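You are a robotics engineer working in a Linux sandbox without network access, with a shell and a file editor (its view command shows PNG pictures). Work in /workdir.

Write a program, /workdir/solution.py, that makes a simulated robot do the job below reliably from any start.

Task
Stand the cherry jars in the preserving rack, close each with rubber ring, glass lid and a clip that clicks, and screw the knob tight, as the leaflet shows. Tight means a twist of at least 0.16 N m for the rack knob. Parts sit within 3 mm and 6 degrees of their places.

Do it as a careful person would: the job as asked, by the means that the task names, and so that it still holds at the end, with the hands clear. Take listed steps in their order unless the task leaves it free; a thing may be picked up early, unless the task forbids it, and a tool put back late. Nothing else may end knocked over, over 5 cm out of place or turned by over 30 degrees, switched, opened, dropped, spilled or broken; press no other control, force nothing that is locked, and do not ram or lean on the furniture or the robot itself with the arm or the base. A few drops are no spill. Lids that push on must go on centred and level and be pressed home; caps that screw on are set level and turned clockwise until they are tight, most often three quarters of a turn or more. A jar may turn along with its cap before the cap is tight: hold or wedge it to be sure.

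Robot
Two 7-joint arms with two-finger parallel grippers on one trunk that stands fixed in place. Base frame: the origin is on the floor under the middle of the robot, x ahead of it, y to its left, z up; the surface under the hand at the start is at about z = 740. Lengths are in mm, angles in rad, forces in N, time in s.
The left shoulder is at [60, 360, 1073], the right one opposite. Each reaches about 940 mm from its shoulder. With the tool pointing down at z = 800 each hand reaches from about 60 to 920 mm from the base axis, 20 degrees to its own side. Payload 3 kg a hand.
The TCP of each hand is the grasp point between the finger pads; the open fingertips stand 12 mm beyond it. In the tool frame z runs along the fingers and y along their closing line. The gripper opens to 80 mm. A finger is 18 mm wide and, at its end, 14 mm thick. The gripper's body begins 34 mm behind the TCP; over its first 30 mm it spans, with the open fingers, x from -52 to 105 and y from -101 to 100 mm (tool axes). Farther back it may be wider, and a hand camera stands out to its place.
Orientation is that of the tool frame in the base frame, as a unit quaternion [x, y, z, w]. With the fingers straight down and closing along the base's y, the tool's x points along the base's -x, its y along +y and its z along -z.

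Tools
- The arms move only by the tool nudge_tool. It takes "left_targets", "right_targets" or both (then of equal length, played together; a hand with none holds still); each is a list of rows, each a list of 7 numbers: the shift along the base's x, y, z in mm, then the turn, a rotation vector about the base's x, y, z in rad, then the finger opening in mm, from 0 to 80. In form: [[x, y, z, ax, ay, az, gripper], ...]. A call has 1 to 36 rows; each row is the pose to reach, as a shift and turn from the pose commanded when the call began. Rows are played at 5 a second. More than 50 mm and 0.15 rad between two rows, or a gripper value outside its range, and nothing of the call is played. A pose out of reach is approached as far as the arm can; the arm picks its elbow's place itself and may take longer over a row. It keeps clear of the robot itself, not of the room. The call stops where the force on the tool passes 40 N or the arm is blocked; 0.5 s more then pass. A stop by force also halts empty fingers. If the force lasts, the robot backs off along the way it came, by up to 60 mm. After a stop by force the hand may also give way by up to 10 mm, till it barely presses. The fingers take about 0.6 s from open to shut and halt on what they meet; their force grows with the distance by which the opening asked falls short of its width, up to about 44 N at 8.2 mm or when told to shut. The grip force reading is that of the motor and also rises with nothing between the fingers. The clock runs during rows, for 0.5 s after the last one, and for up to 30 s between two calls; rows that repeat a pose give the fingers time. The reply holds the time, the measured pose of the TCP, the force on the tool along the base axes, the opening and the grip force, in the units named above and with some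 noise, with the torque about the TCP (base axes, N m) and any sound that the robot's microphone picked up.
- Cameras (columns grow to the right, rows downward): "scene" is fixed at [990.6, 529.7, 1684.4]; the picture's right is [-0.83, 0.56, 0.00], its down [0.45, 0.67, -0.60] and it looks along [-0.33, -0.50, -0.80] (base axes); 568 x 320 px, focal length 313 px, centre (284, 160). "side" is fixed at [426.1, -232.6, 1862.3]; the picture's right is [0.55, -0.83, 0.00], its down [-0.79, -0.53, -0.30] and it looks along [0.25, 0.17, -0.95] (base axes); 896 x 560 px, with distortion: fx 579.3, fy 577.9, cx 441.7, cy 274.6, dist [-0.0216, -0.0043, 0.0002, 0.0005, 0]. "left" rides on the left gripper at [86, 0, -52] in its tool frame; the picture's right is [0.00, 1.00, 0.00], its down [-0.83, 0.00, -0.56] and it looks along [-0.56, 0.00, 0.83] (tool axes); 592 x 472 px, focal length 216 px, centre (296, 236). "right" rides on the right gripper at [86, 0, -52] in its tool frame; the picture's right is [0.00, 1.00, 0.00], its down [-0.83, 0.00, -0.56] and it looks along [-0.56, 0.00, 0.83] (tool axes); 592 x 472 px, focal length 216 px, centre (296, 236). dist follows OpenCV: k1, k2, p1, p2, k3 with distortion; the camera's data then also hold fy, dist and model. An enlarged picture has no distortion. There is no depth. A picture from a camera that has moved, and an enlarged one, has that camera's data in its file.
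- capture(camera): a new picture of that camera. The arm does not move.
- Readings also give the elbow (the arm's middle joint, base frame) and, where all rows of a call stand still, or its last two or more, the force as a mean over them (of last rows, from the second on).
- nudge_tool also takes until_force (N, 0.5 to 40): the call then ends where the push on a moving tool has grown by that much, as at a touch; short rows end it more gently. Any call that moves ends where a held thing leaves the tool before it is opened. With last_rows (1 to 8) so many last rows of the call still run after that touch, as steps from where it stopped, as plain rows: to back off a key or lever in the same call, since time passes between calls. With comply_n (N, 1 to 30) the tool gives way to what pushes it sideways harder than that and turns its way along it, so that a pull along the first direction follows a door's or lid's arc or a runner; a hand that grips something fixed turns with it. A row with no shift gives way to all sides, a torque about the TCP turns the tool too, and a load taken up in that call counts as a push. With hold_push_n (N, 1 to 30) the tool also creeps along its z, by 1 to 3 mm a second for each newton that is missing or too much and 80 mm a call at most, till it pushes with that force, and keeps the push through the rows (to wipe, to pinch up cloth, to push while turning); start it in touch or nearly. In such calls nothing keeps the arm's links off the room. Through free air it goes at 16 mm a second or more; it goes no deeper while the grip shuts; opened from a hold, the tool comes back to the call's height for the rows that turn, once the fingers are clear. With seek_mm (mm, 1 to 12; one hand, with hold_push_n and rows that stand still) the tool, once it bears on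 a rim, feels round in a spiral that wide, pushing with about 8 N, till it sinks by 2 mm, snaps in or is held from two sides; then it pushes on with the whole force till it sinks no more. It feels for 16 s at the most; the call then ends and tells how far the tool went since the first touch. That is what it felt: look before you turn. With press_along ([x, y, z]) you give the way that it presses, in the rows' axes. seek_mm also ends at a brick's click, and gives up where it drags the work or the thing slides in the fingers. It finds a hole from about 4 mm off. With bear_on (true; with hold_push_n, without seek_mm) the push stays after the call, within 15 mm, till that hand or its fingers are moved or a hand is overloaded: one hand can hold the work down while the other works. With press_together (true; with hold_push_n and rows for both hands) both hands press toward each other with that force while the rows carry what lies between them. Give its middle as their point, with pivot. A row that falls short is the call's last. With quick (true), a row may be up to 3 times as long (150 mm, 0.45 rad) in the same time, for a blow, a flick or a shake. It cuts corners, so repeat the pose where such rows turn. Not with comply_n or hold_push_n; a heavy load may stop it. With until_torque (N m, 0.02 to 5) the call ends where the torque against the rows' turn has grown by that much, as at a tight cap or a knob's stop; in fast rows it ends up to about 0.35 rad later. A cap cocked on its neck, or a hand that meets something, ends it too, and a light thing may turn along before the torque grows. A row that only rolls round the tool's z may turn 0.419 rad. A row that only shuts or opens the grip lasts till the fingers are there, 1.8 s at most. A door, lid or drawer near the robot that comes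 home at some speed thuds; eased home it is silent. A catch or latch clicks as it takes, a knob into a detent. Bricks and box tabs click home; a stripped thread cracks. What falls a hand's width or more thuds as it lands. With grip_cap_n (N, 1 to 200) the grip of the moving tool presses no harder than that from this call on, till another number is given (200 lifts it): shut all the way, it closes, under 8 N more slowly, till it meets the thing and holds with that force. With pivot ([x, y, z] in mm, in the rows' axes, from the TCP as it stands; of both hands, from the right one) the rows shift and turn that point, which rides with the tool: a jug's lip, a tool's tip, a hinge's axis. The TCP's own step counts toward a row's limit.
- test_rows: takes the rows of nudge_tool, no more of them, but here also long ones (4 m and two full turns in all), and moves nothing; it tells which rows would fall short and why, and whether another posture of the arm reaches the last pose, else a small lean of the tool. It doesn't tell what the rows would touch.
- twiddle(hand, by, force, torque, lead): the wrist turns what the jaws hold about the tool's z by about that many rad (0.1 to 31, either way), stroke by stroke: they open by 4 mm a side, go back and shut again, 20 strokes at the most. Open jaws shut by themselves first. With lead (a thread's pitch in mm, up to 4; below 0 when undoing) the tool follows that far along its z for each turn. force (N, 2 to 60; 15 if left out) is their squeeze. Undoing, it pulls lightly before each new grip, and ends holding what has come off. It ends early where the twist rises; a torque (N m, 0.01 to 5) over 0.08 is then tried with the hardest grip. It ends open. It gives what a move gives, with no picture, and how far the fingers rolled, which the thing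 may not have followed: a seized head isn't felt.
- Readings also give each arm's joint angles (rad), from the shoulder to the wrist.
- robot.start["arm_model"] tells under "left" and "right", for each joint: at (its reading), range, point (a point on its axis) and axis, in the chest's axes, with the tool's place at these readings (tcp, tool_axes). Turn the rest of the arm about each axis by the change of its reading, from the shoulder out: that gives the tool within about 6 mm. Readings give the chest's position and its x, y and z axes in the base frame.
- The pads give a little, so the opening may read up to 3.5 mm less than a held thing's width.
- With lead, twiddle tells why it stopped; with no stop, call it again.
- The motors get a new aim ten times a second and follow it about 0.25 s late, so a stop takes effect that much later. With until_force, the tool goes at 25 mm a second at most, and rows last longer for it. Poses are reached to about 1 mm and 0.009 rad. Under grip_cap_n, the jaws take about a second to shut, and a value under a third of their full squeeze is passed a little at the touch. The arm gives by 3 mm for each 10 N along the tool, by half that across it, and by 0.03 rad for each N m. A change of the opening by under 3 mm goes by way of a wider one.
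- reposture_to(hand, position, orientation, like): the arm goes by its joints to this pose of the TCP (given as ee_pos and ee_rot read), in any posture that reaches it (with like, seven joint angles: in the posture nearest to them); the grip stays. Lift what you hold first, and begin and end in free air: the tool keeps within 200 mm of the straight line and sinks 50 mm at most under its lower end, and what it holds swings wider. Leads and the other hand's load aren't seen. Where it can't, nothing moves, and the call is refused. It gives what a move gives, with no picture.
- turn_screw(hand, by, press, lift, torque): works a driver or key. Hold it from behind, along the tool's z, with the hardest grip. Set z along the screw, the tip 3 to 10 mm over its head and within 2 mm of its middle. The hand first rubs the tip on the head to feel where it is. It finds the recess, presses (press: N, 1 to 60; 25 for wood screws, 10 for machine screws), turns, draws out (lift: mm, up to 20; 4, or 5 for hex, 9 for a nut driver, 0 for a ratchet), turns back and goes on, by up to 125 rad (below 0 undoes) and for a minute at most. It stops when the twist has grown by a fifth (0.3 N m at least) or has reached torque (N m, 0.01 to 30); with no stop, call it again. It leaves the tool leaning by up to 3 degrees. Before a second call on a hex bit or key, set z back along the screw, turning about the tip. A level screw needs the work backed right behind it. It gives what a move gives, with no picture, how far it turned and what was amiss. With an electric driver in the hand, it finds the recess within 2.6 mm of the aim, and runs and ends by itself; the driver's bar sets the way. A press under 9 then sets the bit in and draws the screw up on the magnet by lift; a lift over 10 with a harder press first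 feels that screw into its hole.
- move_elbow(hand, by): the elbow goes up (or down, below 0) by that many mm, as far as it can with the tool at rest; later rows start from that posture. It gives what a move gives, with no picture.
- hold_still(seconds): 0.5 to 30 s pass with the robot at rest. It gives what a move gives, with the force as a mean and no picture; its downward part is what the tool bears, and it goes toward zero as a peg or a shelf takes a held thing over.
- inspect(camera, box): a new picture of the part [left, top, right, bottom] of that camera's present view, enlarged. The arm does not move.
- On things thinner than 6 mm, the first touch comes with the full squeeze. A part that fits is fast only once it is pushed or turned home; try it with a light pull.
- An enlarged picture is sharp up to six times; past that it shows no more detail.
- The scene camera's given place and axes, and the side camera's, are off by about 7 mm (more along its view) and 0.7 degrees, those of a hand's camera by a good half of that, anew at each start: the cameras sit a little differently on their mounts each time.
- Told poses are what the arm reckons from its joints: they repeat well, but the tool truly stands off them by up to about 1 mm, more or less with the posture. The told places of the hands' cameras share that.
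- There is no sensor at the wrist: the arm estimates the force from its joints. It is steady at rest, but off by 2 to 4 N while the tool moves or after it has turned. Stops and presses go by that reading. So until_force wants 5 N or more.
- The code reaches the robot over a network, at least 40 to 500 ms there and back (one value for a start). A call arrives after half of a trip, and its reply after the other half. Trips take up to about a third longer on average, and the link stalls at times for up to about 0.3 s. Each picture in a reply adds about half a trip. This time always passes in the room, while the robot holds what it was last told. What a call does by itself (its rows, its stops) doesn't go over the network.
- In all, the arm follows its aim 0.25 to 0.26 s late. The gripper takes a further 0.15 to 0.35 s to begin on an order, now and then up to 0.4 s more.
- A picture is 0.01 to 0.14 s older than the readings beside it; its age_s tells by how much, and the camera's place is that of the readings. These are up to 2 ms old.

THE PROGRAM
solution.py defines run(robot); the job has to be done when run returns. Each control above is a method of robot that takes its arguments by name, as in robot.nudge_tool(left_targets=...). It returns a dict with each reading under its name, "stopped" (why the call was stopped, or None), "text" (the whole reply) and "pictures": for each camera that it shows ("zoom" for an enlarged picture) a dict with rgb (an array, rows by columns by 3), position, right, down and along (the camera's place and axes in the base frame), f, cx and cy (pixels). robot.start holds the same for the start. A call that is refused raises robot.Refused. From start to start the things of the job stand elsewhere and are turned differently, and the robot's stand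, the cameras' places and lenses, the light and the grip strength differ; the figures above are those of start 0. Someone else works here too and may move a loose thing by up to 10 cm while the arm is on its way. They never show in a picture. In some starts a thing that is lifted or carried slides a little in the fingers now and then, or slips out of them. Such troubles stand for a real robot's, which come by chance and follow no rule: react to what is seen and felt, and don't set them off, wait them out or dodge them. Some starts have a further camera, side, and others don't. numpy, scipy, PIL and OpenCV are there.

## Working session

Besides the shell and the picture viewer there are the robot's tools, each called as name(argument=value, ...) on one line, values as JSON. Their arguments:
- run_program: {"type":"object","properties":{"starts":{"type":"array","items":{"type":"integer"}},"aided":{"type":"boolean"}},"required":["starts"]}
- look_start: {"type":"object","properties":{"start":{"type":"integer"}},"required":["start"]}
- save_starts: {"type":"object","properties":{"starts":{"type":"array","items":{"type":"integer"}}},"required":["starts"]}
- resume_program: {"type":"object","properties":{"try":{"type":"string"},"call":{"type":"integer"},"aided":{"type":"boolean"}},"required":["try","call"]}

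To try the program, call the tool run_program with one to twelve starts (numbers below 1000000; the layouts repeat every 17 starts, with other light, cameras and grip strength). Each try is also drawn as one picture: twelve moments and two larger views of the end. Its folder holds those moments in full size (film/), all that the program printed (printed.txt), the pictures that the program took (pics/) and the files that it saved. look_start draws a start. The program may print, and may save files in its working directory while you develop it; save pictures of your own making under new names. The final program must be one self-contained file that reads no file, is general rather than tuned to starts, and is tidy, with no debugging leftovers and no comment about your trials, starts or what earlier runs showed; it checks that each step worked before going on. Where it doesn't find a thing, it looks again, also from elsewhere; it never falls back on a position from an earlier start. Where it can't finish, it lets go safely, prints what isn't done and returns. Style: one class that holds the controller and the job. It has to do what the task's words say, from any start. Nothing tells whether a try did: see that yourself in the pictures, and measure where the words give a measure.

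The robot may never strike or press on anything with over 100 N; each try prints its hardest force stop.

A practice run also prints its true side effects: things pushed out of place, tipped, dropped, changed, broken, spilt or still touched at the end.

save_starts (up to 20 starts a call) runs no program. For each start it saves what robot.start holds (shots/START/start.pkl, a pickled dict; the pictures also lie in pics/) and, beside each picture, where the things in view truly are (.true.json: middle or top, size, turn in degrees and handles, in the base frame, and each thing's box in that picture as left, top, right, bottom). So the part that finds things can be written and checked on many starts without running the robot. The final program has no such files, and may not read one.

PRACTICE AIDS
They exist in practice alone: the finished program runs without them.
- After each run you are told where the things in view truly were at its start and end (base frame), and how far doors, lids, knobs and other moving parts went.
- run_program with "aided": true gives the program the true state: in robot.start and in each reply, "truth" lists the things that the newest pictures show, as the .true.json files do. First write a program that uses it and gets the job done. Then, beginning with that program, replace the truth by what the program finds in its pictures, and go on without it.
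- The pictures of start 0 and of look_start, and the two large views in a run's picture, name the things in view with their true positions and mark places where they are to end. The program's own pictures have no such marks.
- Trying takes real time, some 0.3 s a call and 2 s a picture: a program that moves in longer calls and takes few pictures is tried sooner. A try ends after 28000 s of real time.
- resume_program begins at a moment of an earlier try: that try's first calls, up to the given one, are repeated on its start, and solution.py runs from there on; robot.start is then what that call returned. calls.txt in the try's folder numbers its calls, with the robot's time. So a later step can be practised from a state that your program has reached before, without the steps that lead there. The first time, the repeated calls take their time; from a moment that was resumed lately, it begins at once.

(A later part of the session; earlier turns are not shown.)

run_program(starts=[18,19,20,21,22,23,26,28,30,33,102,120])

```text
start 18: the program ran to its end; ended at 1578 s after 526 calls; force stops 0; side effects: none; picture: runs/023_start18/film.png
truly, at the start (base frame, mm): preserving rack middle [804.0, -71.0, 813.0], turned -67.0 degrees; small cherry jar middle [908.0, 297.0, 780.0], turned 97.0 degrees; rubber jar ring middle [565.0, -188.0, 757.0], turned -11.0 degrees; glass jar lid middle [897.0, -365.0, 746.0], turned 165.0 degrees; small cherry jar middle [644.0, 128.0, 780.0], turned -180.0 degrees; rubber jar ring middle [563.0, -261.0, 757.0], turned 9.0 degrees; glass jar lid middle [873.0, -271.0, 746.0], turned 49.0 degrees; small cherry jar middle [695.0, 306.0, 780.0], turned 77.0 degrees; rubber jar ring middle [562.0, -337.0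, 757.0], turned 4.0 degrees; glass jar lid middle [622.0, 9.0, 746.0], turned -13.0 degrees; small cherry jar middle [592.0, 226.0, 780.0], turned -130.0 degrees; rubber jar ring middle [560.0, -413.0, 757.0], turned -16.0 degrees; glass jar lid middle [727.0, -301.0, 746.0], turned -67.0 degrees; spring clip middle [512.0, 287.0, 761.0], turned 127.0 degrees; spring clip middle [853.0, 201.0, 761.0], turned -74.0 degrees; spring clip middle [612.0, 395.0, 761.0], turned 83.0 degrees
truly, at the end (base frame, mm): preserving rack middle [738.0, -78.0, 813.0], turned -67.0 degrees; small cherry jar middle [715.0, -138.0, 784.0], turned 60.0 degrees; rubber jar ring middle [684.0, -56.0, 817.0], turned -8.0 degrees; glass jar lid middle [679.0, -55.0, 825.0], turned -141.0 degrees; small cherry jar middle [799.0, -103.0, 784.0], turned 133.0 degrees; rubber jar ring middle [796.0, -107.0, 817.0], turned -122.0 degrees; glass jar lid middle [716.0, -138.0, 825.0], turned -35.0 degrees; small cherry jar middle [763.0, -19.0, 784.0], turned 30.0 degrees; rubber jar ring middle [761.0, -23.0, 817.0], turned -125.0 degrees; glass jar lid middle [764.0, -20.0, 825.0], turned -3.0 degrees; small cherry jar middle [679.0, -55.0, 784.0], turned 174.0 degrees; rubber jar ring middle [720.0, -139.0, 817.0], turned -12.0 degrees; glass jar lid middle [798.0, -104.0, 825.0], turned -52.0 degrees; spring clip middle [763.0, -19.0, 826.0], turned 113.0 degrees; spring clip middle [715.0, -138.0, 826.0], turned -66.0 degrees; spring clip middle [679.0, -55.0, 826.0], turned 113.0 degrees
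setback 310 the right hand did not get clear: stopped in row 7 (right hand): the held thing left the tool; the commanded p

start 19: the program ran to its end; ended at 1075 s after 392 calls; force stops 0; side effects: none; picture: runs/023_start19/film.png
truly, at the start (base frame, mm): preserving rack middle [449.0, -79.0, 813.0], turned 77.0 degrees; small cherry jar middle [672.0, 85.0, 780.0], turned 60.0 degrees; rubber jar ring middle [435.0, -299.0, 757.0], turned -8.0 degrees; glass jar lid middle [571.0, -384.0, 746.0], turned 105.0 degrees; small cherry jar middle [393.0, 387.0, 780.0], turned -120.0 degrees; rubber jar ring middle [437.0, -373.0, 757.0], turned 12.0 degrees; glass jar lid middle [756.0, -424.0, 746.0], turned 137.0 degrees; small cherry jar middle [721.0, -89.0, 780.0], turned -99.0 degrees; rubber jar ring middle [440.0, -448.0, 757.0], turned 7.0 degrees; glass jar lid middle [624.0, -222.0, 746.0], turned -83.0 degrees; small cherry jar middle [489.0, 104.0, 780.0], turned 65.0 degrees; rubber jar ring middle [443.0, -525.0, 757.0], turned -13.0 degrees; glass jar lid middle [636.0, -470.0, 746.0], turned -96.0 degrees; spring clip middle [622.0, -10.0, 761.0], turned -5.0 degrees; spring clip middle [472.0, 291.0, 761.0], turned 117.0 degrees; spring clip middle [715.0, 195.0, 761.0], turned 26.0 degrees
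truly, at the end (base frame, mm): preserving rack middle [449.0, -80.0, 813.0], turned 77.0 degrees; small cherry jar middle [394.0, -114.0, 784.0], turned 96.0 degrees; rubber jar ring middle [391.0, -110.0, 817.0], turned 132.0 degrees; glass jar lid middle [483.0, -134.0, 825.0], turned -178.0 degrees; small cherry jar middle [505.0, -45.0, 784.0], turned -134.0 degrees; rubber jar ring middle [488.0, -132.0, 817.0], turned 19.0 degrees; glass jar lid middle [394.0, -113.0, 825.0], turned -137.0 degrees; small cherry jar middle [483.0, -134.0, 784.0], turned -40.0 degrees; rubber jar ring middle [419.0, -23.0, 817.0], turned 17.0 degrees; glass jar lid middle [416.0, -24.0, 825.0], turned -17.0 degrees; small cherry jar middle [415.0, -25.0, 784.0], turned 2.0 degrees; rubber jar ring middle [502.0, -42.0, 817.0], turned 130.0 degrees; glass jar lid middle [506.0, -46.0, 825.0], turned -9.0 degrees; spring clip middle [394.0, -114.0, 826.0], turned -104.0 degrees; spring clip middle [415.0, -25.0, 826.0], turned 77.0 degrees; spring clip middle [505.0, -45.0, 826.0], turned 76.0 degrees
setback 44 the jar is not where it was seen

start 20: the program ran to its end; ended at 1022 s after 375 calls; force stops 0; side effects: none; picture: runs/023_start20/film.png
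truly, at the start (base frame, mm): preserving rack middle [581.0, 3.0, 813.0], turned -93.0 degrees; small cherry jar middle [527.0, 185.0, 780.0], turned 39.0 degrees; rubber jar ring middle [424.0, -135.0, 757.0], turned -10.0 degrees; glass jar lid middle [574.0, -285.0, 746.0], turned 85.0 degrees; small cherry jar middle [679.0, 221.0, 780.0], turned -164.0 degrees; rubber jar ring middle [423.0, -209.0, 757.0], turned 10.0 degrees; glass jar lid middle [754.0, -146.0, 746.0], turned -10.0 degrees; small cherry jar middle [741.0, 26.0, 780.0], turned 60.0 degrees; rubber jar ring middle [423.0, -284.0, 757.0], turned 5.0 degrees; glass jar lid middle [519.0, -444.0, 746.0], turned -27.0 degrees; small cherry jar middle [411.0, 501.0, 780.0], turned 56.0 degrees; rubber jar ring middle [422.0, -360.0, 757.0], turned -15.0 degrees; glass jar lid middle [716.0, -260.0, 746.0], turned -38.0 degrees; spring clip middle [386.0, 20.0, 761.0], turned -92.0 degrees; spring clip middle [447.0, 185.0, 761.0], turned -101.0 degrees; spring clip middle [702.0, 383.0, 761.0], turned -18.0 degrees
truly, at the end (base frame, mm): preserving rack middle [581.0, 3.0, 813.0], turned -93.0 degrees; small cherry jar middle [532.0, -39.0, 784.0], turned 56.0 degrees; rubber jar ring middle [536.0, -41.0, 817.0], turned -37.0 degrees; glass jar lid middle [537.0, 51.0, 825.0], turned 70.0 degrees; small cherry jar middle [624.0, -45.0, 784.0], turned 112.0 degrees; rubber jar ring middle [627.0, -42.0, 817.0], turned 29.0 degrees; glass jar lid middle [532.0, -38.0, 825.0], turned -33.0 degrees; small cherry jar middle [537.0, 52.0, 784.0], turned 24.0 degrees; rubber jar ring middle [542.0, 55.0, 817.0], turned 26.0 degrees; glass jar lid middle [630.0, 48.0, 825.0], turned -21.0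 degrees; small cherry jar middle [630.0, 47.0, 784.0], turned 29.0 degrees; rubber jar ring middle [627.0, 51.0, 817.0], turned 139.0 degrees; glass jar lid middle [624.0, -44.0, 825.0], turned -53.0 degrees; spring clip middle [532.0, -39.0, 826.0], turned -95.0 degrees; spring clip middle [537.0, 52.0, 826.0], turned -94.0 degrees; spring clip middle [624.0, -45.0, 826.0], turned -94.0 degrees
setback 88 the jar is not where it was seen

start 21: the program ran to its end; ended at 1101 s after 360 calls; force stops 0; side effects: none; picture: runs/023_start21/film.png
truly, at the start (base frame, mm): preserving rack middle [594.0, -78.0, 813.0], turned -95.0 degrees; small cherry jar middle [796.0, 169.0, 780.0], turned 73.0 degrees; rubber jar ring middle [508.0, -284.0, 757.0], turned -10.0 degrees; glass jar lid middle [750.0, -323.0, 746.0], turned -137.0 degrees; small cherry jar middle [647.0, 97.0, 780.0], turned 11.0 degrees; rubber jar ring middle [508.0, -358.0, 757.0], turned 10.0 degrees; glass jar lid middle [782.0, -196.0, 746.0], turned -3.0 degrees; small cherry jar middle [431.0, -14.0, 780.0], turned -114.0 degrees; rubber jar ring middle [508.0, -433.0, 757.0], turned 5.0 degrees; glass jar lid middle [653.0, -248.0, 746.0], turned -76.0 degrees; small cherry jar middle [503.0, 129.0, 780.0], turned -57.0 degrees; rubber jar ring middle [508.0, -509.0, 757.0], turned -15.0 degrees; glass jar lid middle [659.0, -498.0, 746.0], turned -145.0 degrees; spring clip middle [686.0, 245.0, 761.0], turned -5.0 degrees; spring clip middle [572.0, 232.0, 761.0], turned -134.0 degrees; spring clip middle [458.0, 279.0, 761.0], turned 92.0 degrees
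truly, at the end (base frame, mm): preserving rack middle [594.0, -78.0, 813.0], turned -95.0 degrees; small cherry jar middle [644.0, -36.0, 784.0], turned 78.0 degrees; rubber jar ring middle [539.0, -117.0, 817.0], turned 141.0 degrees; glass jar lid middle [552.0, -28.0, 825.0], turned -142.0 degrees; small cherry jar middle [544.0, -120.0, 784.0], turned 46.0 degrees; rubber jar ring middle [638.0, -125.0, 817.0], turned 27.0 degrees; glass jar lid middle [634.0, -128.0, 825.0], turned -19.0 degrees; small cherry jar middle [553.0, -29.0, 784.0], turned -68.0 degrees; rubber jar ring middle [556.0, -26.0, 817.0], turned 26.0 degrees; glass jar lid middle [542.0, -120.0, 825.0], turned -131.0 degrees; small cherry jar middle [635.0, -127.0, 784.0], turned -122.0 degrees; rubber jar ring middle [641.0, -32.0, 817.0], turned 139.0 degrees; glass jar lid middle [644.0, -35.0, 825.0], turned -140.0 degrees; spring clip middle [635.0, -127.0, 826.0], turned 85.0 degrees; spring clip middle [544.0, -120.0, 826.0], turned -95.0 degrees; spring clip middle [553.0, -29.0, 826.0], turned 85.0 degrees

start 22: the program ran to its end; ended at 988 s after 372 calls; force stops 0; side effects: none; picture: runs/023_start22/film.png
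truly, at the start (base frame, mm): preserving rack middle [523.0, 4.0, 813.0], turned -83.0 degrees; small cherry jar middle [591.0, 287.0, 780.0], turned -79.0 degrees; rubber jar ring middle [383.0, -174.0, 757.0], turned -15.0 degrees; glass jar lid middle [701.0, 54.0, 746.0], turned -35.0 degrees; small cherry jar middle [491.0, 421.0, 780.0], turned -19.0 degrees; rubber jar ring middle [377.0, -247.0, 757.0], turned 5.0 degrees; glass jar lid middle [484.0, -174.0, 746.0], turned -177.0 degrees; small cherry jar middle [427.0, 235.0, 780.0], turned 132.0 degrees; rubber jar ring middle [370.0, -322.0, 757.0], turned 0.0 degrees; glass jar lid middle [627.0, -246.0, 746.0], turned -141.0 degrees; small cherry jar middle [338.0, 315.0, 780.0], turned -99.0 degrees; rubber jar ring middle [363.0, -398.0, 757.0], turned -20.0 degrees; glass jar lid middle [568.0, -339.0, 746.0], turned -39.0 degrees; spring clip middle [613.0, 192.0, 761.0], turned -76.0 degrees; spring clip middle [456.0, 325.0, 761.0], turned 41.0 degrees; spring clip middle [633.0, 391.0, 761.0], turned -157.0 degrees
truly, at the end (base frame, mm): preserving rack middle [522.0, 3.0, 813.0], turned -82.0 degrees; small cherry jar middle [562.0, 56.0, 784.0], turned -142.0 degrees; rubber jar ring middle [476.0, 40.0, 817.0], turned -24.0 degrees; glass jar lid middle [471.0, 42.0, 825.0], turned -55.0 degrees; small cherry jar middle [574.0, -36.0, 784.0], turned -22.0 degrees; rubber jar ring middle [567.0, 59.0, 817.0], turned 42.0 degrees; glass jar lid middle [484.0, -48.0, 825.0], turned 152.0 degrees; small cherry jar middle [471.0, 42.0, 784.0], turned 83.0 degrees; rubber jar ring middle [488.0, -45.0, 817.0], turned 40.0 degrees; glass jar lid middle [575.0, -36.0, 825.0], turned -143.0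 degrees; small cherry jar middle [484.0, -48.0, 784.0], turned 178.0 degrees; rubber jar ring middle [571.0, -34.0, 817.0], turned 152.0 degrees; glass jar lid middle [563.0, 56.0, 825.0], turned -30.0 degrees; spring clip middle [471.0, 42.0, 826.0], turned -81.0 degrees; spring clip middle [562.0, 56.0, 826.0], turned 99.0 degrees; spring clip middle [484.0, -48.0, 826.0], turned -82.0 degrees

start 23: the program ran to its end; ended at 1167 s after 381 calls; force stops 0; side effects: none; picture: runs/023_start23/film.png
truly, at the start (base frame, mm): preserving rack middle [695.0, -104.0, 813.0], turned -90.0 degrees; small cherry jar middle [468.0, -97.0, 780.0], turned -72.0 degrees; rubber jar ring middle [498.0, -231.0, 757.0], turned -20.0 degrees; glass jar lid middle [653.0, -414.0, 746.0], turned -53.0 degrees; small cherry jar middle [566.0, 157.0, 780.0], turned 158.0 degrees; rubber jar ring middle [486.0, -303.0, 757.0], turned 0.0 degrees; glass jar lid middle [695.0, -575.0, 746.0], turned 148.0 degrees; small cherry jar middle [726.0, 157.0, 780.0], turned -111.0 degrees; rubber jar ring middle [473.0, -377.0, 757.0], turned -5.0 degrees; glass jar lid middle [771.0, -264.0, 746.0], turned -150.0 degrees; small cherry jar middle [620.0, 66.0, 780.0], turned 24.0 degrees; rubber jar ring middle [460.0, -453.0, 757.0], turned -25.0 degrees; glass jar lid middle [470.0, -604.0, 746.0], turned -83.0 degrees; spring clip middle [444.0, 107.0, 761.0], turned 115.0 degrees; spring clip middle [629.0, 256.0, 761.0], turned -78.0 degrees; spring clip middle [552.0, 239.0, 761.0], turned 146.0 degrees
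truly, at the end (base frame, mm): preserving rack middle [695.0, -105.0, 813.0], turned -90.0 degrees; small cherry jar middle [740.0, -152.0, 784.0], turned -102.0 degrees; rubber jar ring middle [652.0, -63.0, 817.0], turned -35.0 degrees; glass jar lid middle [648.0, -151.0, 825.0], turned -48.0 degrees; small cherry jar middle [741.0, -58.0, 784.0], turned 177.0 degrees; rubber jar ring middle [652.0, -148.0, 817.0], turned 33.0 degrees; glass jar lid middle [742.0, -59.0, 825.0], turned 167.0 degrees; small cherry jar middle [648.0, -151.0, 784.0], turned -92.0 degrees; rubber jar ring middle [745.0, -149.0, 817.0], turned 32.0 degrees; glass jar lid middle [649.0, -60.0, 825.0], turned -120.0 degrees; small cherry jar middle [649.0, -59.0, 784.0], turned 54.0 degrees; rubber jar ring middle [739.0, -55.0, 817.0], turned 143.0 degrees; glass jar lid middle [740.0, -151.0, 825.0], turned -52.0 degrees; spring clip middle [740.0, -152.0, 826.0], turned 90.0 degrees; spring clip middle [649.0, -59.0, 826.0], turned -90.0 degrees; spring clip middle [741.0, -58.0, 826.0], turned 90.0 degrees
setback 232 the lid is not where it was seen

start 26: the program ran to its end; ended at 1754 s after 614 calls; force stops 0; side effects: none; picture: runs/023_start26/film.png
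truly, at the start (base frame, mm): preserving rack middle [681.0, -92.0, 813.0], turned -91.0 degrees; small cherry jar middle [617.0, 272.0, 780.0], turned 26.0 degrees; rubber jar ring middle [568.0, -278.0, 757.0], turned -6.0 degrees; glass jar lid middle [832.0, -407.0, 746.0], turned 95.0 degrees; small cherry jar middle [700.0, 145.0, 780.0], turned -169.0 degrees; rubber jar ring middle [572.0, -351.0, 757.0], turned 14.0 degrees; glass jar lid middle [834.0, -180.0, 746.0], turned 90.0 degrees; small cherry jar middle [872.0, 133.0, 780.0], turned -56.0 degrees; rubber jar ring middle [577.0, -426.0, 757.0], turned 9.0 degrees; glass jar lid middle [729.0, -296.0, 746.0], turned -80.0 degrees; small cherry jar middle [518.0, -152.0, 780.0], turned 132.0 degrees; rubber jar ring middle [582.0, -503.0, 757.0], turned -11.0 degrees; glass jar lid middle [815.0, -571.0, 746.0], turned -160.0 degrees; spring clip middle [683.0, 64.0, 761.0], turned 17.0 degrees; spring clip middle [517.0, 135.0, 761.0], turned -114.0 degrees; spring clip middle [522.0, 301.0, 761.0], turned -178.0 degrees
truly, at the end (base frame, mm): preserving rack middle [681.0, -92.0, 813.0], turned -91.0 degrees; small cherry jar middle [729.0, -47.0, 784.0], turned -55.0 degrees; rubber jar ring middle [632.0, -134.0, 817.0], turned 147.0 degrees; glass jar lid middle [636.0, -46.0, 825.0], turned 95.0 degrees; small cherry jar middle [636.0, -46.0, 784.0], turned -140.0 degrees; rubber jar ring middle [734.0, -44.0, 817.0], turned 33.0 degrees; glass jar lid middle [730.0, -47.0, 825.0], turned 119.0 degrees; small cherry jar middle [635.0, -137.0, 784.0], turned -37.0 degrees; rubber jar ring middle [640.0, -44.0, 817.0], turned 28.0 degrees; glass jar lid middle [728.0, -140.0, 825.0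], turned -90.0 degrees; small cherry jar middle [727.0, -139.0, 784.0], turned 111.0 degrees; rubber jar ring middle [725.0, -137.0, 817.0], turned 144.0 degrees; glass jar lid middle [636.0, -136.0, 825.0], turned -141.0 degrees; spring clip middle [636.0, -46.0, 826.0], turned 89.0 degrees; spring clip middle [727.0, -139.0, 826.0], turned -91.0 degrees; spring clip middle [635.0, -137.0, 826.0], turned -91.0 degrees
setback 385 the right hand did not get clear: stopped in row 7 (right hand): the held thing left the tool; the commanded p
setback 404 no lying knob is where a hand can take it
setback 422 no lying knob is where a hand can take it
setback 440 the knob is not where it was seen
setback 454 no lying knob is where a hand can take it
setback 467 no knob is where a hand can take it
setback 487 the knob is not where it was seen
setback 505 the knob is not where it was seen
setback 520 no lying knob is where a hand can take it
setback 533 no lying knob is where a hand can take it
setback 551 no lying knob is where a hand can take it
setback 569 the knob is not where it was seen
setback 583 no lying knob is where a hand can take it
setback 597 no lying knob is where a hand can take it
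setback 610 no lying knob is where a hand can take it
Not done:
1 x knob
no lying knob is where a hand can take it

start 28: the program ran to its end; ended at 1075 s after 417 calls; force stops 0; side effects: none; picture: runs/023_start28/film.png
truly, at the start (base frame, mm): preserving rack middle [658.0, -8.0, 813.0], turned 12.0 degrees; small cherry jar middle [718.0, 361.0, 780.0], turned 38.0 degrees; rubber jar ring middle [453.0, -228.0, 757.0], turned -5.0 degrees; glass jar lid middle [580.0, -507.0, 746.0], turned -76.0 degrees; small cherry jar middle [685.0, 257.0, 780.0], turned 103.0 degrees; rubber jar ring middle [459.0, -302.0, 757.0], turned 15.0 degrees; glass jar lid middle [715.0, -457.0, 746.0], turned 127.0 degrees; small cherry jar middle [547.0, 215.0, 780.0], turned 22.0 degrees; rubber jar ring middle [465.0, -377.0, 757.0], turned 10.0 degrees; glass jar lid middle [637.0, -189.0, 746.0], turned -6.0 degrees; small cherry jar middle [893.0, 121.0, 780.0], turned -13.0 degrees; rubber jar ring middle [471.0, -453.0, 757.0], turned -10.0 degrees; glass jar lid middle [572.0, -281.0, 746.0], turned 143.0 degrees; spring clip middle [500.0, 284.0, 761.0], turned 4.0 degrees; spring clip middle [456.0, 146.0, 761.0], turned 64.0 degrees; spring clip middle [439.0, -68.0, 761.0], turned -25.0 degrees
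truly, at the end (base frame, mm): preserving rack middle [658.0, -8.0, 813.0], turned 12.0 degrees; small cherry jar middle [713.0, -43.0, 784.0], turned 30.0 degrees; rubber jar ring middle [608.0, 26.0, 817.0], turned -18.0 degrees; glass jar lid middle [622.0, -63.0, 825.0], turned -44.0 degrees; small cherry jar middle [692.0, 46.0, 784.0], turned 36.0 degrees; rubber jar ring middle [626.0, -60.0, 817.0], turned 46.0 degrees; glass jar lid middle [692.0, 46.0, 825.0], turned 149.0 degrees; small cherry jar middle [623.0, -63.0, 784.0], turned 54.0 degrees; rubber jar ring middle [696.0, 49.0, 817.0], turned 43.0 degrees; glass jar lid middle [604.0, 28.0, 825.0], turned -44.0 degrees; small cherry jar middle [604.0, 27.0, 784.0], turned -63.0 degrees; rubber jar ring middle [709.0, -41.0, 817.0], turned 157.0 degrees; glass jar lid middle [712.0, -43.0, 825.0], turned 145.0 degrees; spring clip middle [604.0, 27.0, 826.0], turned 103.0 degrees; spring clip middle [692.0, 46.0, 826.0], turned 103.0 degrees; spring clip middle [623.0, -63.0, 826.0], turned 103.0 degrees

start 30: the program ran to its end; ended at 1286 s after 449 calls; force stops 0; side effects: none; picture: runs/023_start30/film.png
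truly, at the start (base frame, mm): preserving rack middle [673.0, -14.0, 813.0], turned -92.0 degrees; small cherry jar middle [749.0, 201.0, 780.0], turned -64.0 degrees; rubber jar ring middle [547.0, -203.0, 757.0], turned -16.0 degrees; glass jar lid middle [660.0, -275.0, 746.0], turned 63.0 degrees; small cherry jar middle [701.0, 321.0, 780.0], turned 150.0 degrees; rubber jar ring middle [540.0, -276.0, 757.0], turned 4.0 degrees; glass jar lid middle [751.0, -218.0, 746.0], turned -65.0 degrees; small cherry jar middle [653.0, 151.0, 780.0], turned -53.0 degrees; rubber jar ring middle [532.0, -351.0, 757.0], turned -1.0 degrees; glass jar lid middle [649.0, -166.0, 746.0], turned -91.0 degrees; small cherry jar middle [543.0, 189.0, 780.0], turned 91.0 degrees; rubber jar ring middle [524.0, -427.0, 757.0], turned -21.0 degrees; glass jar lid middle [787.0, -399.0, 746.0], turned 14.0 degrees; spring clip middle [584.0, 319.0, 761.0], turned 14.0 degrees; spring clip middle [500.0, 114.0, 761.0], turned 46.0 degrees; spring clip middle [501.0, 39.0, 761.0], turned 170.0 degrees
truly, at the end (base frame, mm): preserving rack middle [673.0, -14.0, 813.0], turned -92.0 degrees; small cherry jar middle [717.0, -62.0, 784.0], turned -136.0 degrees; rubber jar ring middle [630.0, -61.0, 817.0], turned -32.0 degrees; glass jar lid middle [720.0, 30.0, 825.0], turned 51.0 degrees; small cherry jar middle [721.0, 29.0, 784.0], turned 157.0 degrees; rubber jar ring middle [721.0, -59.0, 817.0], turned 32.0 degrees; glass jar lid middle [716.0, -61.0, 825.0], turned -77.0 degrees; small cherry jar middle [629.0, 33.0, 784.0], turned -36.0 degrees; rubber jar ring middle [725.0, 32.0, 817.0], turned 29.0 degrees; glass jar lid middle [625.0, -58.0, 825.0], turned -153.0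 degrees; small cherry jar middle [626.0, -58.0, 784.0], turned 71.0 degrees; rubber jar ring middle [627.0, 37.0, 817.0], turned 142.0 degrees; glass jar lid middle [629.0, 34.0, 825.0], turned 11.0 degrees; spring clip middle [717.0, -62.0, 826.0], turned 88.0 degrees; spring clip middle [629.0, 33.0, 826.0], turned 88.0 degrees; spring clip middle [626.0, -58.0, 826.0], turned 88.0 degrees
setback 385 the knob is not where it was seen

start 33: the program ran to its end; ended at 1178 s after 438 calls; force stops 0; side effects: none; picture: runs/023_start33/film.png
truly, at the start (base frame, mm): preserving rack middle [668.0, -50.0, 813.0], turned -90.0 degrees; small cherry jar middle [699.0, 162.0, 780.0], turned -128.0 degrees; rubber jar ring middle [557.0, -283.0, 757.0], turned -15.0 degrees; glass jar lid middle [697.0, -232.0, 746.0], turned -50.0 degrees; small cherry jar middle [830.0, 38.0, 780.0], turned -64.0 degrees; rubber jar ring middle [551.0, -356.0, 757.0], turned 5.0 degrees; glass jar lid middle [823.0, -153.0, 746.0], turned -146.0 degrees; small cherry jar middle [658.0, 352.0, 780.0], turned -155.0 degrees; rubber jar ring middle [545.0, -431.0, 757.0], turned 0.0 degrees; glass jar lid middle [722.0, -333.0, 746.0], turned -177.0 degrees; small cherry jar middle [516.0, 53.0, 780.0], turned -21.0 degrees; rubber jar ring middle [538.0, -507.0, 757.0], turned -20.0 degrees; glass jar lid middle [665.0, -523.0, 746.0], turned 2.0 degrees; spring clip middle [569.0, 208.0, 761.0], turned 61.0 degrees; spring clip middle [792.0, 154.0, 761.0], turned 162.0 degrees; spring clip middle [880.0, 177.0, 761.0], turned 58.0 degrees
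truly, at the end (base frame, mm): preserving rack middle [668.0, -50.0, 813.0], turned -91.0 degrees; small cherry jar middle [623.0, -4.0, 784.0], turned -109.0 degrees; rubber jar ring middle [620.0, -1.0, 817.0], turned 145.0 degrees; glass jar lid middle [623.0, -95.0, 825.0], turned -80.0 degrees; small cherry jar middle [623.0, -95.0, 784.0], turned -135.0 degrees; rubber jar ring middle [717.0, -2.0, 817.0], turned 30.0 degrees; glass jar lid middle [623.0, -3.0, 825.0], turned -157.0 degrees; small cherry jar middle [714.0, -5.0, 784.0], turned 116.0 degrees; rubber jar ring middle [627.0, -93.0, 817.0], turned 31.0 degrees; glass jar lid middle [714.0, -4.0, 825.0], turned -167.0 degrees; small cherry jar middle [714.0, -97.0, 784.0], turned -62.0 degrees; rubber jar ring middle [711.0, -96.0, 817.0], turned 143.0 degrees; glass jar lid middle [715.0, -98.0, 825.0], turned 23.0 degrees; spring clip middle [714.0, -97.0, 826.0], turned 89.0 degrees; spring clip middle [623.0, -4.0, 826.0], turned 89.0 degrees; spring clip middle [623.0, -95.0, 826.0], turned 89.0 degrees

start 102: the program ran to its end; ended at 1103 s after 411 calls; force stops 0; side effects: none; picture: runs/023_start102/film.png
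truly, at the start (base frame, mm): preserving rack middle [697.0, 10.0, 813.0], turned -91.0 degrees; small cherry jar middle [534.0, 75.0, 780.0], turned -2.0 degrees; rubber jar ring middle [554.0, -222.0, 757.0], turned -13.0 degrees; glass jar lid middle [883.0, -150.0, 746.0], turned -10.0 degrees; small cherry jar middle [774.0, 397.0, 780.0], turned 148.0 degrees; rubber jar ring middle [550.0, -296.0, 757.0], turned 7.0 degrees; glass jar lid middle [666.0, -482.0, 746.0], turned -80.0 degrees; small cherry jar middle [627.0, 491.0, 780.0], turned 169.0 degrees; rubber jar ring middle [545.0, -371.0, 757.0], turned 2.0 degrees; glass jar lid middle [846.0, -319.0, 746.0], turned 149.0 degrees; small cherry jar middle [817.0, 266.0, 780.0], turned 169.0 degrees; rubber jar ring middle [541.0, -447.0, 757.0], turned -18.0 degrees; glass jar lid middle [688.0, -305.0, 746.0], turned -59.0 degrees; spring clip middle [529.0, -57.0, 761.0], turned 132.0 degrees; spring clip middle [713.0, 189.0, 761.0], turned -170.0 degrees; spring clip middle [841.0, 158.0, 761.0], turned -120.0 degrees
truly, at the end (base frame, mm): preserving rack middle [697.0, 10.0, 813.0], turned -92.0 degrees; small cherry jar middle [650.0, -34.0, 784.0], turned 26.0 degrees; rubber jar ring middle [748.0, 52.0, 817.0], turned -34.0 degrees; glass jar lid middle [744.0, 55.0, 825.0], turned 9.0 degrees; small cherry jar middle [742.0, -36.0, 784.0], turned 66.0 degrees; rubber jar ring middle [746.0, -34.0, 817.0], turned 32.0 degrees; glass jar lid middle [742.0, -36.0, 825.0], turned -72.0 degrees; small cherry jar middle [744.0, 55.0, 784.0], turned 157.0 degrees; rubber jar ring middle [655.0, -31.0, 817.0], turned 29.0 degrees; glass jar lid middle [651.0, -33.0, 825.0], turned 148.0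 degrees; small cherry jar middle [652.0, 57.0, 784.0], turned 178.0 degrees; rubber jar ring middle [648.0, 60.0, 817.0], turned 144.0 degrees; glass jar lid middle [652.0, 56.0, 825.0], turned -70.0 degrees; spring clip middle [650.0, -34.0, 826.0], turned 88.0 degrees; spring clip middle [652.0, 57.0, 826.0], turned -91.0 degrees; spring clip middle [742.0, -36.0, 826.0], turned -91.0 degrees

start 120: the program ran to its end; ended at 1358 s after 479 calls; force stops 0; side effects: none; picture: runs/023_start120/film.png
truly, at the start (base frame, mm): preserving rack middle [804.0, -71.0, 813.0], turned -67.0 degrees; small cherry jar middle [908.0, 297.0, 780.0], turned 97.0 degrees; rubber jar ring middle [565.0, -188.0, 757.0], turned -11.0 degrees; glass jar lid middle [897.0, -365.0, 746.0], turned 165.0 degrees; small cherry jar middle [644.0, 128.0, 780.0], turned -180.0 degrees; rubber jar ring middle [563.0, -261.0, 757.0], turned 9.0 degrees; glass jar lid middle [873.0, -271.0, 746.0], turned 49.0 degrees; small cherry jar middle [695.0, 306.0, 780.0], turned 77.0 degrees; rubber jar ring middle [562.0, -337.0, 757.0], turned 4.0 degrees; glass jar lid middle [622.0, 9.0, 746.0], turned -12.0 degrees; small cherry jar middle [592.0, 226.0, 780.0], turned -130.0 degrees; rubber jar ring middle [560.0, -413.0, 757.0], turned -16.0 degrees; glass jar lid middle [727.0, -301.0, 746.0], turned -67.0 degrees; spring clip middle [512.0, 287.0, 761.0], turned 127.0 degrees; spring clip middle [853.0, 201.0, 761.0], turned -74.0 degrees; spring clip middle [612.0, 395.0, 761.0], turned 83.0 degrees
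truly, at the end (base frame, mm): preserving rack middle [720.0, -59.0, 813.0], turned -67.0 degrees; small cherry jar middle [660.0, -34.0, 784.0], turned 49.0 degrees; rubber jar ring middle [664.0, -36.0, 817.0], turned -11.0 degrees; glass jar lid middle [660.0, -35.0, 825.0], turned -131.0 degrees; small cherry jar middle [780.0, -82.0, 784.0], turned 134.0 degrees; rubber jar ring middle [783.0, -78.0, 817.0], turned 57.0 degrees; glass jar lid middle [697.0, -118.0, 825.0], turned 82.0 degrees; small cherry jar middle [744.0, 2.0, 784.0], turned 19.0 degrees; rubber jar ring middle [699.0, -115.0, 817.0], turned 54.0 degrees; glass jar lid middle [745.0, 3.0, 825.0], turned -9.0 degrees; small cherry jar middle [696.0, -119.0, 784.0], turned -137.0 degrees; rubber jar ring middle [750.0, 1.0, 817.0], turned -12.0 degrees; glass jar lid middle [780.0, -82.0, 825.0], turned -54.0 degrees; spring clip middle [780.0, -82.0, 826.0], turned 113.0 degrees; spring clip middle [696.0, -119.0, 826.0], turned -67.0 degrees; spring clip middle [744.0, 2.0, 826.0], turned 114.0 degrees
setback 134 the jar is not where it was seen
```

```bash
cd /workdir/runs/023_start26; n=$(grep -n -m1 SETBACK log.txt | cut -d: -f1); sed -n "$((n-14)),\$p" log.txt | grep -v 'fit survey\|nudge.* 11[45][0-9]\.\|^   \(jar\|ring\|lid\|clip\)$\|^free_hand\|^survey\|  table' | cut -c1-175 | head -90
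```

```text
    375 nudge 959.0 r [805.8, -267.1, 771.6] F [-1.6, 0.2, 4.5] w 32.2 29.2 J0.2 
    376 nudge 961.1 r [805.8, -267.1, 771.7] F [-0.4, 0.2, -0.5] w 42.1 0.1 J0.2 
    377 nudge 963.4 r [805.5, -267.5, 927.0] F [-0.1, 0.4, 0.5] w 42.1 0.1 J0.2 
pick right knob [ 806.6 -267.   740. ] y-20.2 t0.0 [ 806.6 -267.   771. ] y24.8 t0.0
    378 nudge 965.4 r [806.8, -267.0, 925.9] F [1.0, 0.0, -0.3] w 52.2 0.0 J0.0 
    379 nudge 971.2 r [806.7, -266.4, 807.9] F [-0.9, -0.3, -0.1] w 52.2 0.0 J0.0 
  fit pick knob_outline [380] q0.64 [ 806.3 -267.5  739.7] y-20.5 t0.0 d [-0.16 -0.59 -0.3 ] [-0.   -0.   -0.33]
take knob [ 806.3 -267.5  739.7] y-20.5 t0.0 [ 806.3 -267.5  770.7] y24.5 t0.0
    381 nudge 975.6 r [806.6, -268.5, 807.9] F [-1.4, 0.5, -0.2] w 52.2 0.0 J0.0 
    382 nudge 976.9 r [805.8, -267.6, 797.3] F [-1.7, -0.2, -0.1] w 52.2 0.0 J0.0 
    383 nudge 980.0 r [806.5, -267.3, 770.6] F [0.8, -0.2, 1.3] w 52.2 0.0 J0.0 
    384 nudge 982.1 r [806.5, -267.3, 770.4] F [1.0, -0.1, 1.1] w 32.3 27.9 J0.0 
put_on knob 0
    385 nudge 985.0 r [805.8, -267.3, 945.6] F [1.1, 0.1, -0.3] w 0.0 27.6 J0.0 stopped in row 7 (right hand): the held thing left the tool; the commanded pose is now the meas
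SETBACK 385 the right hand did not get clear: stopped in row 7 (right hand): the held thing left the tool; the commanded pose is now the measured one
    386 nudge 986.3 r [805.8, -267.2, 945.6] F [1.0, 0.2, -0.4] w 0.0 27.8 J0.0 
    387 nudge 988.0 r [805.8, -267.3, 945.6] F [1.0, -0.2, -0.4] w 30.0 0.0 J0.0 
   knob
   lying knob [ 868.  -392.6  740. ] y144.3 t0.0
stand_up lying knob [ 868.  -392.6  740. ] y144.3 t0.0
pick right lying knob [ 868.  -392.6  740. ] y144.3 t0.0 [ 856.  -384.   762.9] y-35.7 t27.5
    402 nudge 1033.8 r [855.7, -383.5, 929.5] F [0.2, -0.2, 1.1] w 51.9 0.0 J0.6 
    403 nudge 1040.1 r [856.2, -384.5, 800.6] F [-1.0, 1.6, 0.7] w 51.9 0.2 J0.6 
  fit pick knob_outline [404] q0.31 [ 856.8 -377.9  740. ] y157.3 t0.0 d [-0.17 -0.06 -0.05] [-0.   -0.    0.82]
  fit pick knob_outline [404] q0.32 [ 856.7 -377.9  739.9] y112.7 t0.0 d [-0.15 -0.17 -0.05] [-0.   -0.   -0.06]
  fit pick knob_outline [404] q0.32 [ 856.7 -377.9  739.9] y22.7 t0.0 d [ 0.17 -0.15 -0.05] [ 0.   -0.   -0.05]
  fit pick lying knob [404] q0.37 [ 868.6 -388.7  740.2] y141.3 t0.4 d [0.43 0.45 0.23] [ 1.61 -0.    0.31]
  fit pick lying knob [404] q0.58 [ 863.8 -391.2  740.6] y114.3 t12.9 d [0.23 0.19 0.14] [ 0.11 -0.    0.07]
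  fit pick lying knob [404] q0.44 [ 858.7 -379.6  740.4] y-62.2 t10.5 d [-0.28 -0.17  0.15] [-0.16 -0.   -0.25]
  fit pick recognise lying knob q0.58 [ 867.1 -389.8  740. ] y114.3 t0.0
stand_up lying knob [ 867.1 -389.8  740. ] y114.3 t0.0
fetch lying knob
SETBACK 404 no lying knob is where a hand can take it
    405 nudge 1058.7 r [855.8, -384.6, 929.6] F [0.1, 1.0, 0.0] w 51.9 0.2 J0.6 
   knob
   lying knob [ 865.9 -394.   740. ] y122.6 t0.0
stand_up lying knob [ 865.9 -394.   740. ] y122.6 t0.0
pick right lying knob [ 865.9 -394.   740. ] y122.6 t0.0 [ 858.  -381.6  762.9] y-57.4 t27.5
    420 nudge 1106.5 r [858.8, -380.9, 929.9] F [-1.8, 1.2, -0.8] w 51.9 0.0 J0.8 
    421 nudge 1112.8 r [857.9, -382.1, 800.8] F [0.7, 0.1, -0.1] w 51.9 0.0 J0.7 
  fit pick knob_outline [422] q0.29 [ 865.  -384.1  740.1] y119.6 t0.0 d [-0.18 -0.06  0.06] [ 0.   -0.   -2.77]
  fit pick knob_outline [422] q0.29 [ 865.  -384.1  740.1] y29.6 t0.0 d [ 0.06 -0.18  0.06] [ 0.    0.   -2.77]
  fit pick knob_outline [422] q0.29 [ 865.  -384.1  740.1] y-150.4 t0.0 d [-0.06  0.18  0.06] [-0.   -0.   -2.77]
  fit pick lying knob [422] q0.48 [ 863.9 -390.9  740.6] y114.8 t12.3 d [ 0.34 -0.1   0.19] [-0.65 -0.    0.01]
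  fit pick lying knob [422] q0.49 [ 862.9 -389.5  740.5] y114.5 t12.1 d [0.54 0.62 0.1 ] [1.62 0.   1.16]
  fit pick lying knob [422] q0.45 [ 858.2 -378.1  740.7] y-65.7 t11.7 d [-0.57 -0.01  0.32] [ 0.84 -0.    0.5 ]
  fit pick recognise lying knob q0.49 [ 866.2 -388.7  740. ] y114.0 t0.0
stand_up lying knob [ 866.2 -388.7  740. ] y114.0 t0.0
fetch lying knob
SETBACK 422 no lying knob is where a hand can take it
    423 nudge 1131.1 r [858.0, -382.0, 930.2] F [1.4, -0.8, -1.8] w 51.9 0.1 J0.8 
   knob [ 852.5 -380.7  740. ] y-0.0 t0.0
fetch knob
pick right knob [ 852.5 -380.7  740. ] y-0.0 t0.0 [ 851.8 -380.7  771.8] y-0.0 t6.9
    438 nudge 1178.7 r [851.9, -381.1, 928.4] F [0.3, -0.9, 1.6] w 51.9 0.0 J0.5 
    439 nudge 1184.5 r [852.0, -380.8, 808.6] F [0.6, -0.8, -1.9] w 51.9 0.0 J0.5 
  fit pick knob_outline [440] q0.33 [ 865.6 -382.9  736.5] y11.0 t0.0 d [13.09 -2.18 -3.53] [-0.   -0.   10.97]
SETBACK 440 the knob is not where it was seen
    441 nudge 1189.1 r [851.8, -380.4, 928.7] F [1.2, -1.2, -0.7] w 51.9 0.1 J0.5 
   knob
   lying knob [ 585.7 -254.6  740. ] y98.6 t0.0
stand_up lying knob [ 585.7 -254.6  740. ] y98.6 t0.0
fetch lying knob
SETBACK 454 no lying knob is where a hand can take it
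   knob [768.1 -18.7 740. ] y0.0 t0.0
fetch knob
SETBACK 467 no knob is where a hand can take it
    469 repos 1275.8 r [450.1, -560.6, 1150.0] F [1.7, -0.5, -1.2] w 51.9 0.0 J0.1 
   knob [ 585.3 -250.1  740. ] y0.0 t0.0
fetch knob
pick right knob [ 585.3 -250.1  740. ] y0.0 t0.0 [ 586.1 -249.2  772.2] y45.0 t11.5
    484 repos 1321.1 l [449.3, 560.5, 1150.0] F [-0.9, 1.1, -1.3] w 24.4 0.0 J0.5 
    485 nudge 1324.3 r [586.3, -249.0, 928.6] F [1.7, -1.3, -2.2] w 51.9 0.1 J0.3 
    486 nudge 1330.2 r [586.0, -249.1, 809.3] F [-0.6, 0.4, 1.4] w 51.9 0.1 J0.4 
  fit pick knob_outline [487] q0.35 [ 572.5 -263.8  739.1] y1.0 t0.0 d [-12.81 -13.73  -0.85] [-0.   -0.    0.96]
SETBACK 487 the knob is not where it was seen
    488 nudge 1334.2 r [585.8, -249.1, 928.5] F [1.9, 1.4, 0.1] w 51.9 0.0 J0.4 
   knob [929.2 183.5 740. ] y0.0 t0.0
fetch knob
pick left knob [929.2 183.5 740. ] y0.0 t0.0 [925.7 184.4 772.8] y165.0 t37.2
    502 nudge 1377.7 l [712.8, 92.7, 1040.2] F [0.2, 1.8, 0.9] w 52.4 0.0 J0.3 
    503 nudge 1381.9 l [925.9, 184.7, 930.3] F [1.8, 0.9, 2.0] w 52.4 0.1 J-0.6 
    504 nudge 1387.8 l [925.3, 184.6, 810.0] F [-2.2, -0.3, 2.4] w 52.4 0.0 J-0.5 
  fit pick knob_outline [505] q0.16 [939.9 182.2 740.4] y-6.2 t0.0 d [10.7  -1.23  0.42] [-0.  -0.  -6.2]
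SETBACK 505 the knob is not where it was seen
    506 nudge 1391.8 l [925.0, 184.3, 929.5] F [-1.7, 0.4, 2.1] w 52.4 0.1 J-0.6 
    507 nudge 1395.9 l [753.8, 314.6, 1040.3] F [-1.2, -1.0, 1.7] w 52.4 0.0 J0.1 
   knob
   lying knob [762.4 -14.7 740. ] y121.1 t0.0
stand_up lying knob [762.4 -14.7 740. ] y121.1 t0.0
```

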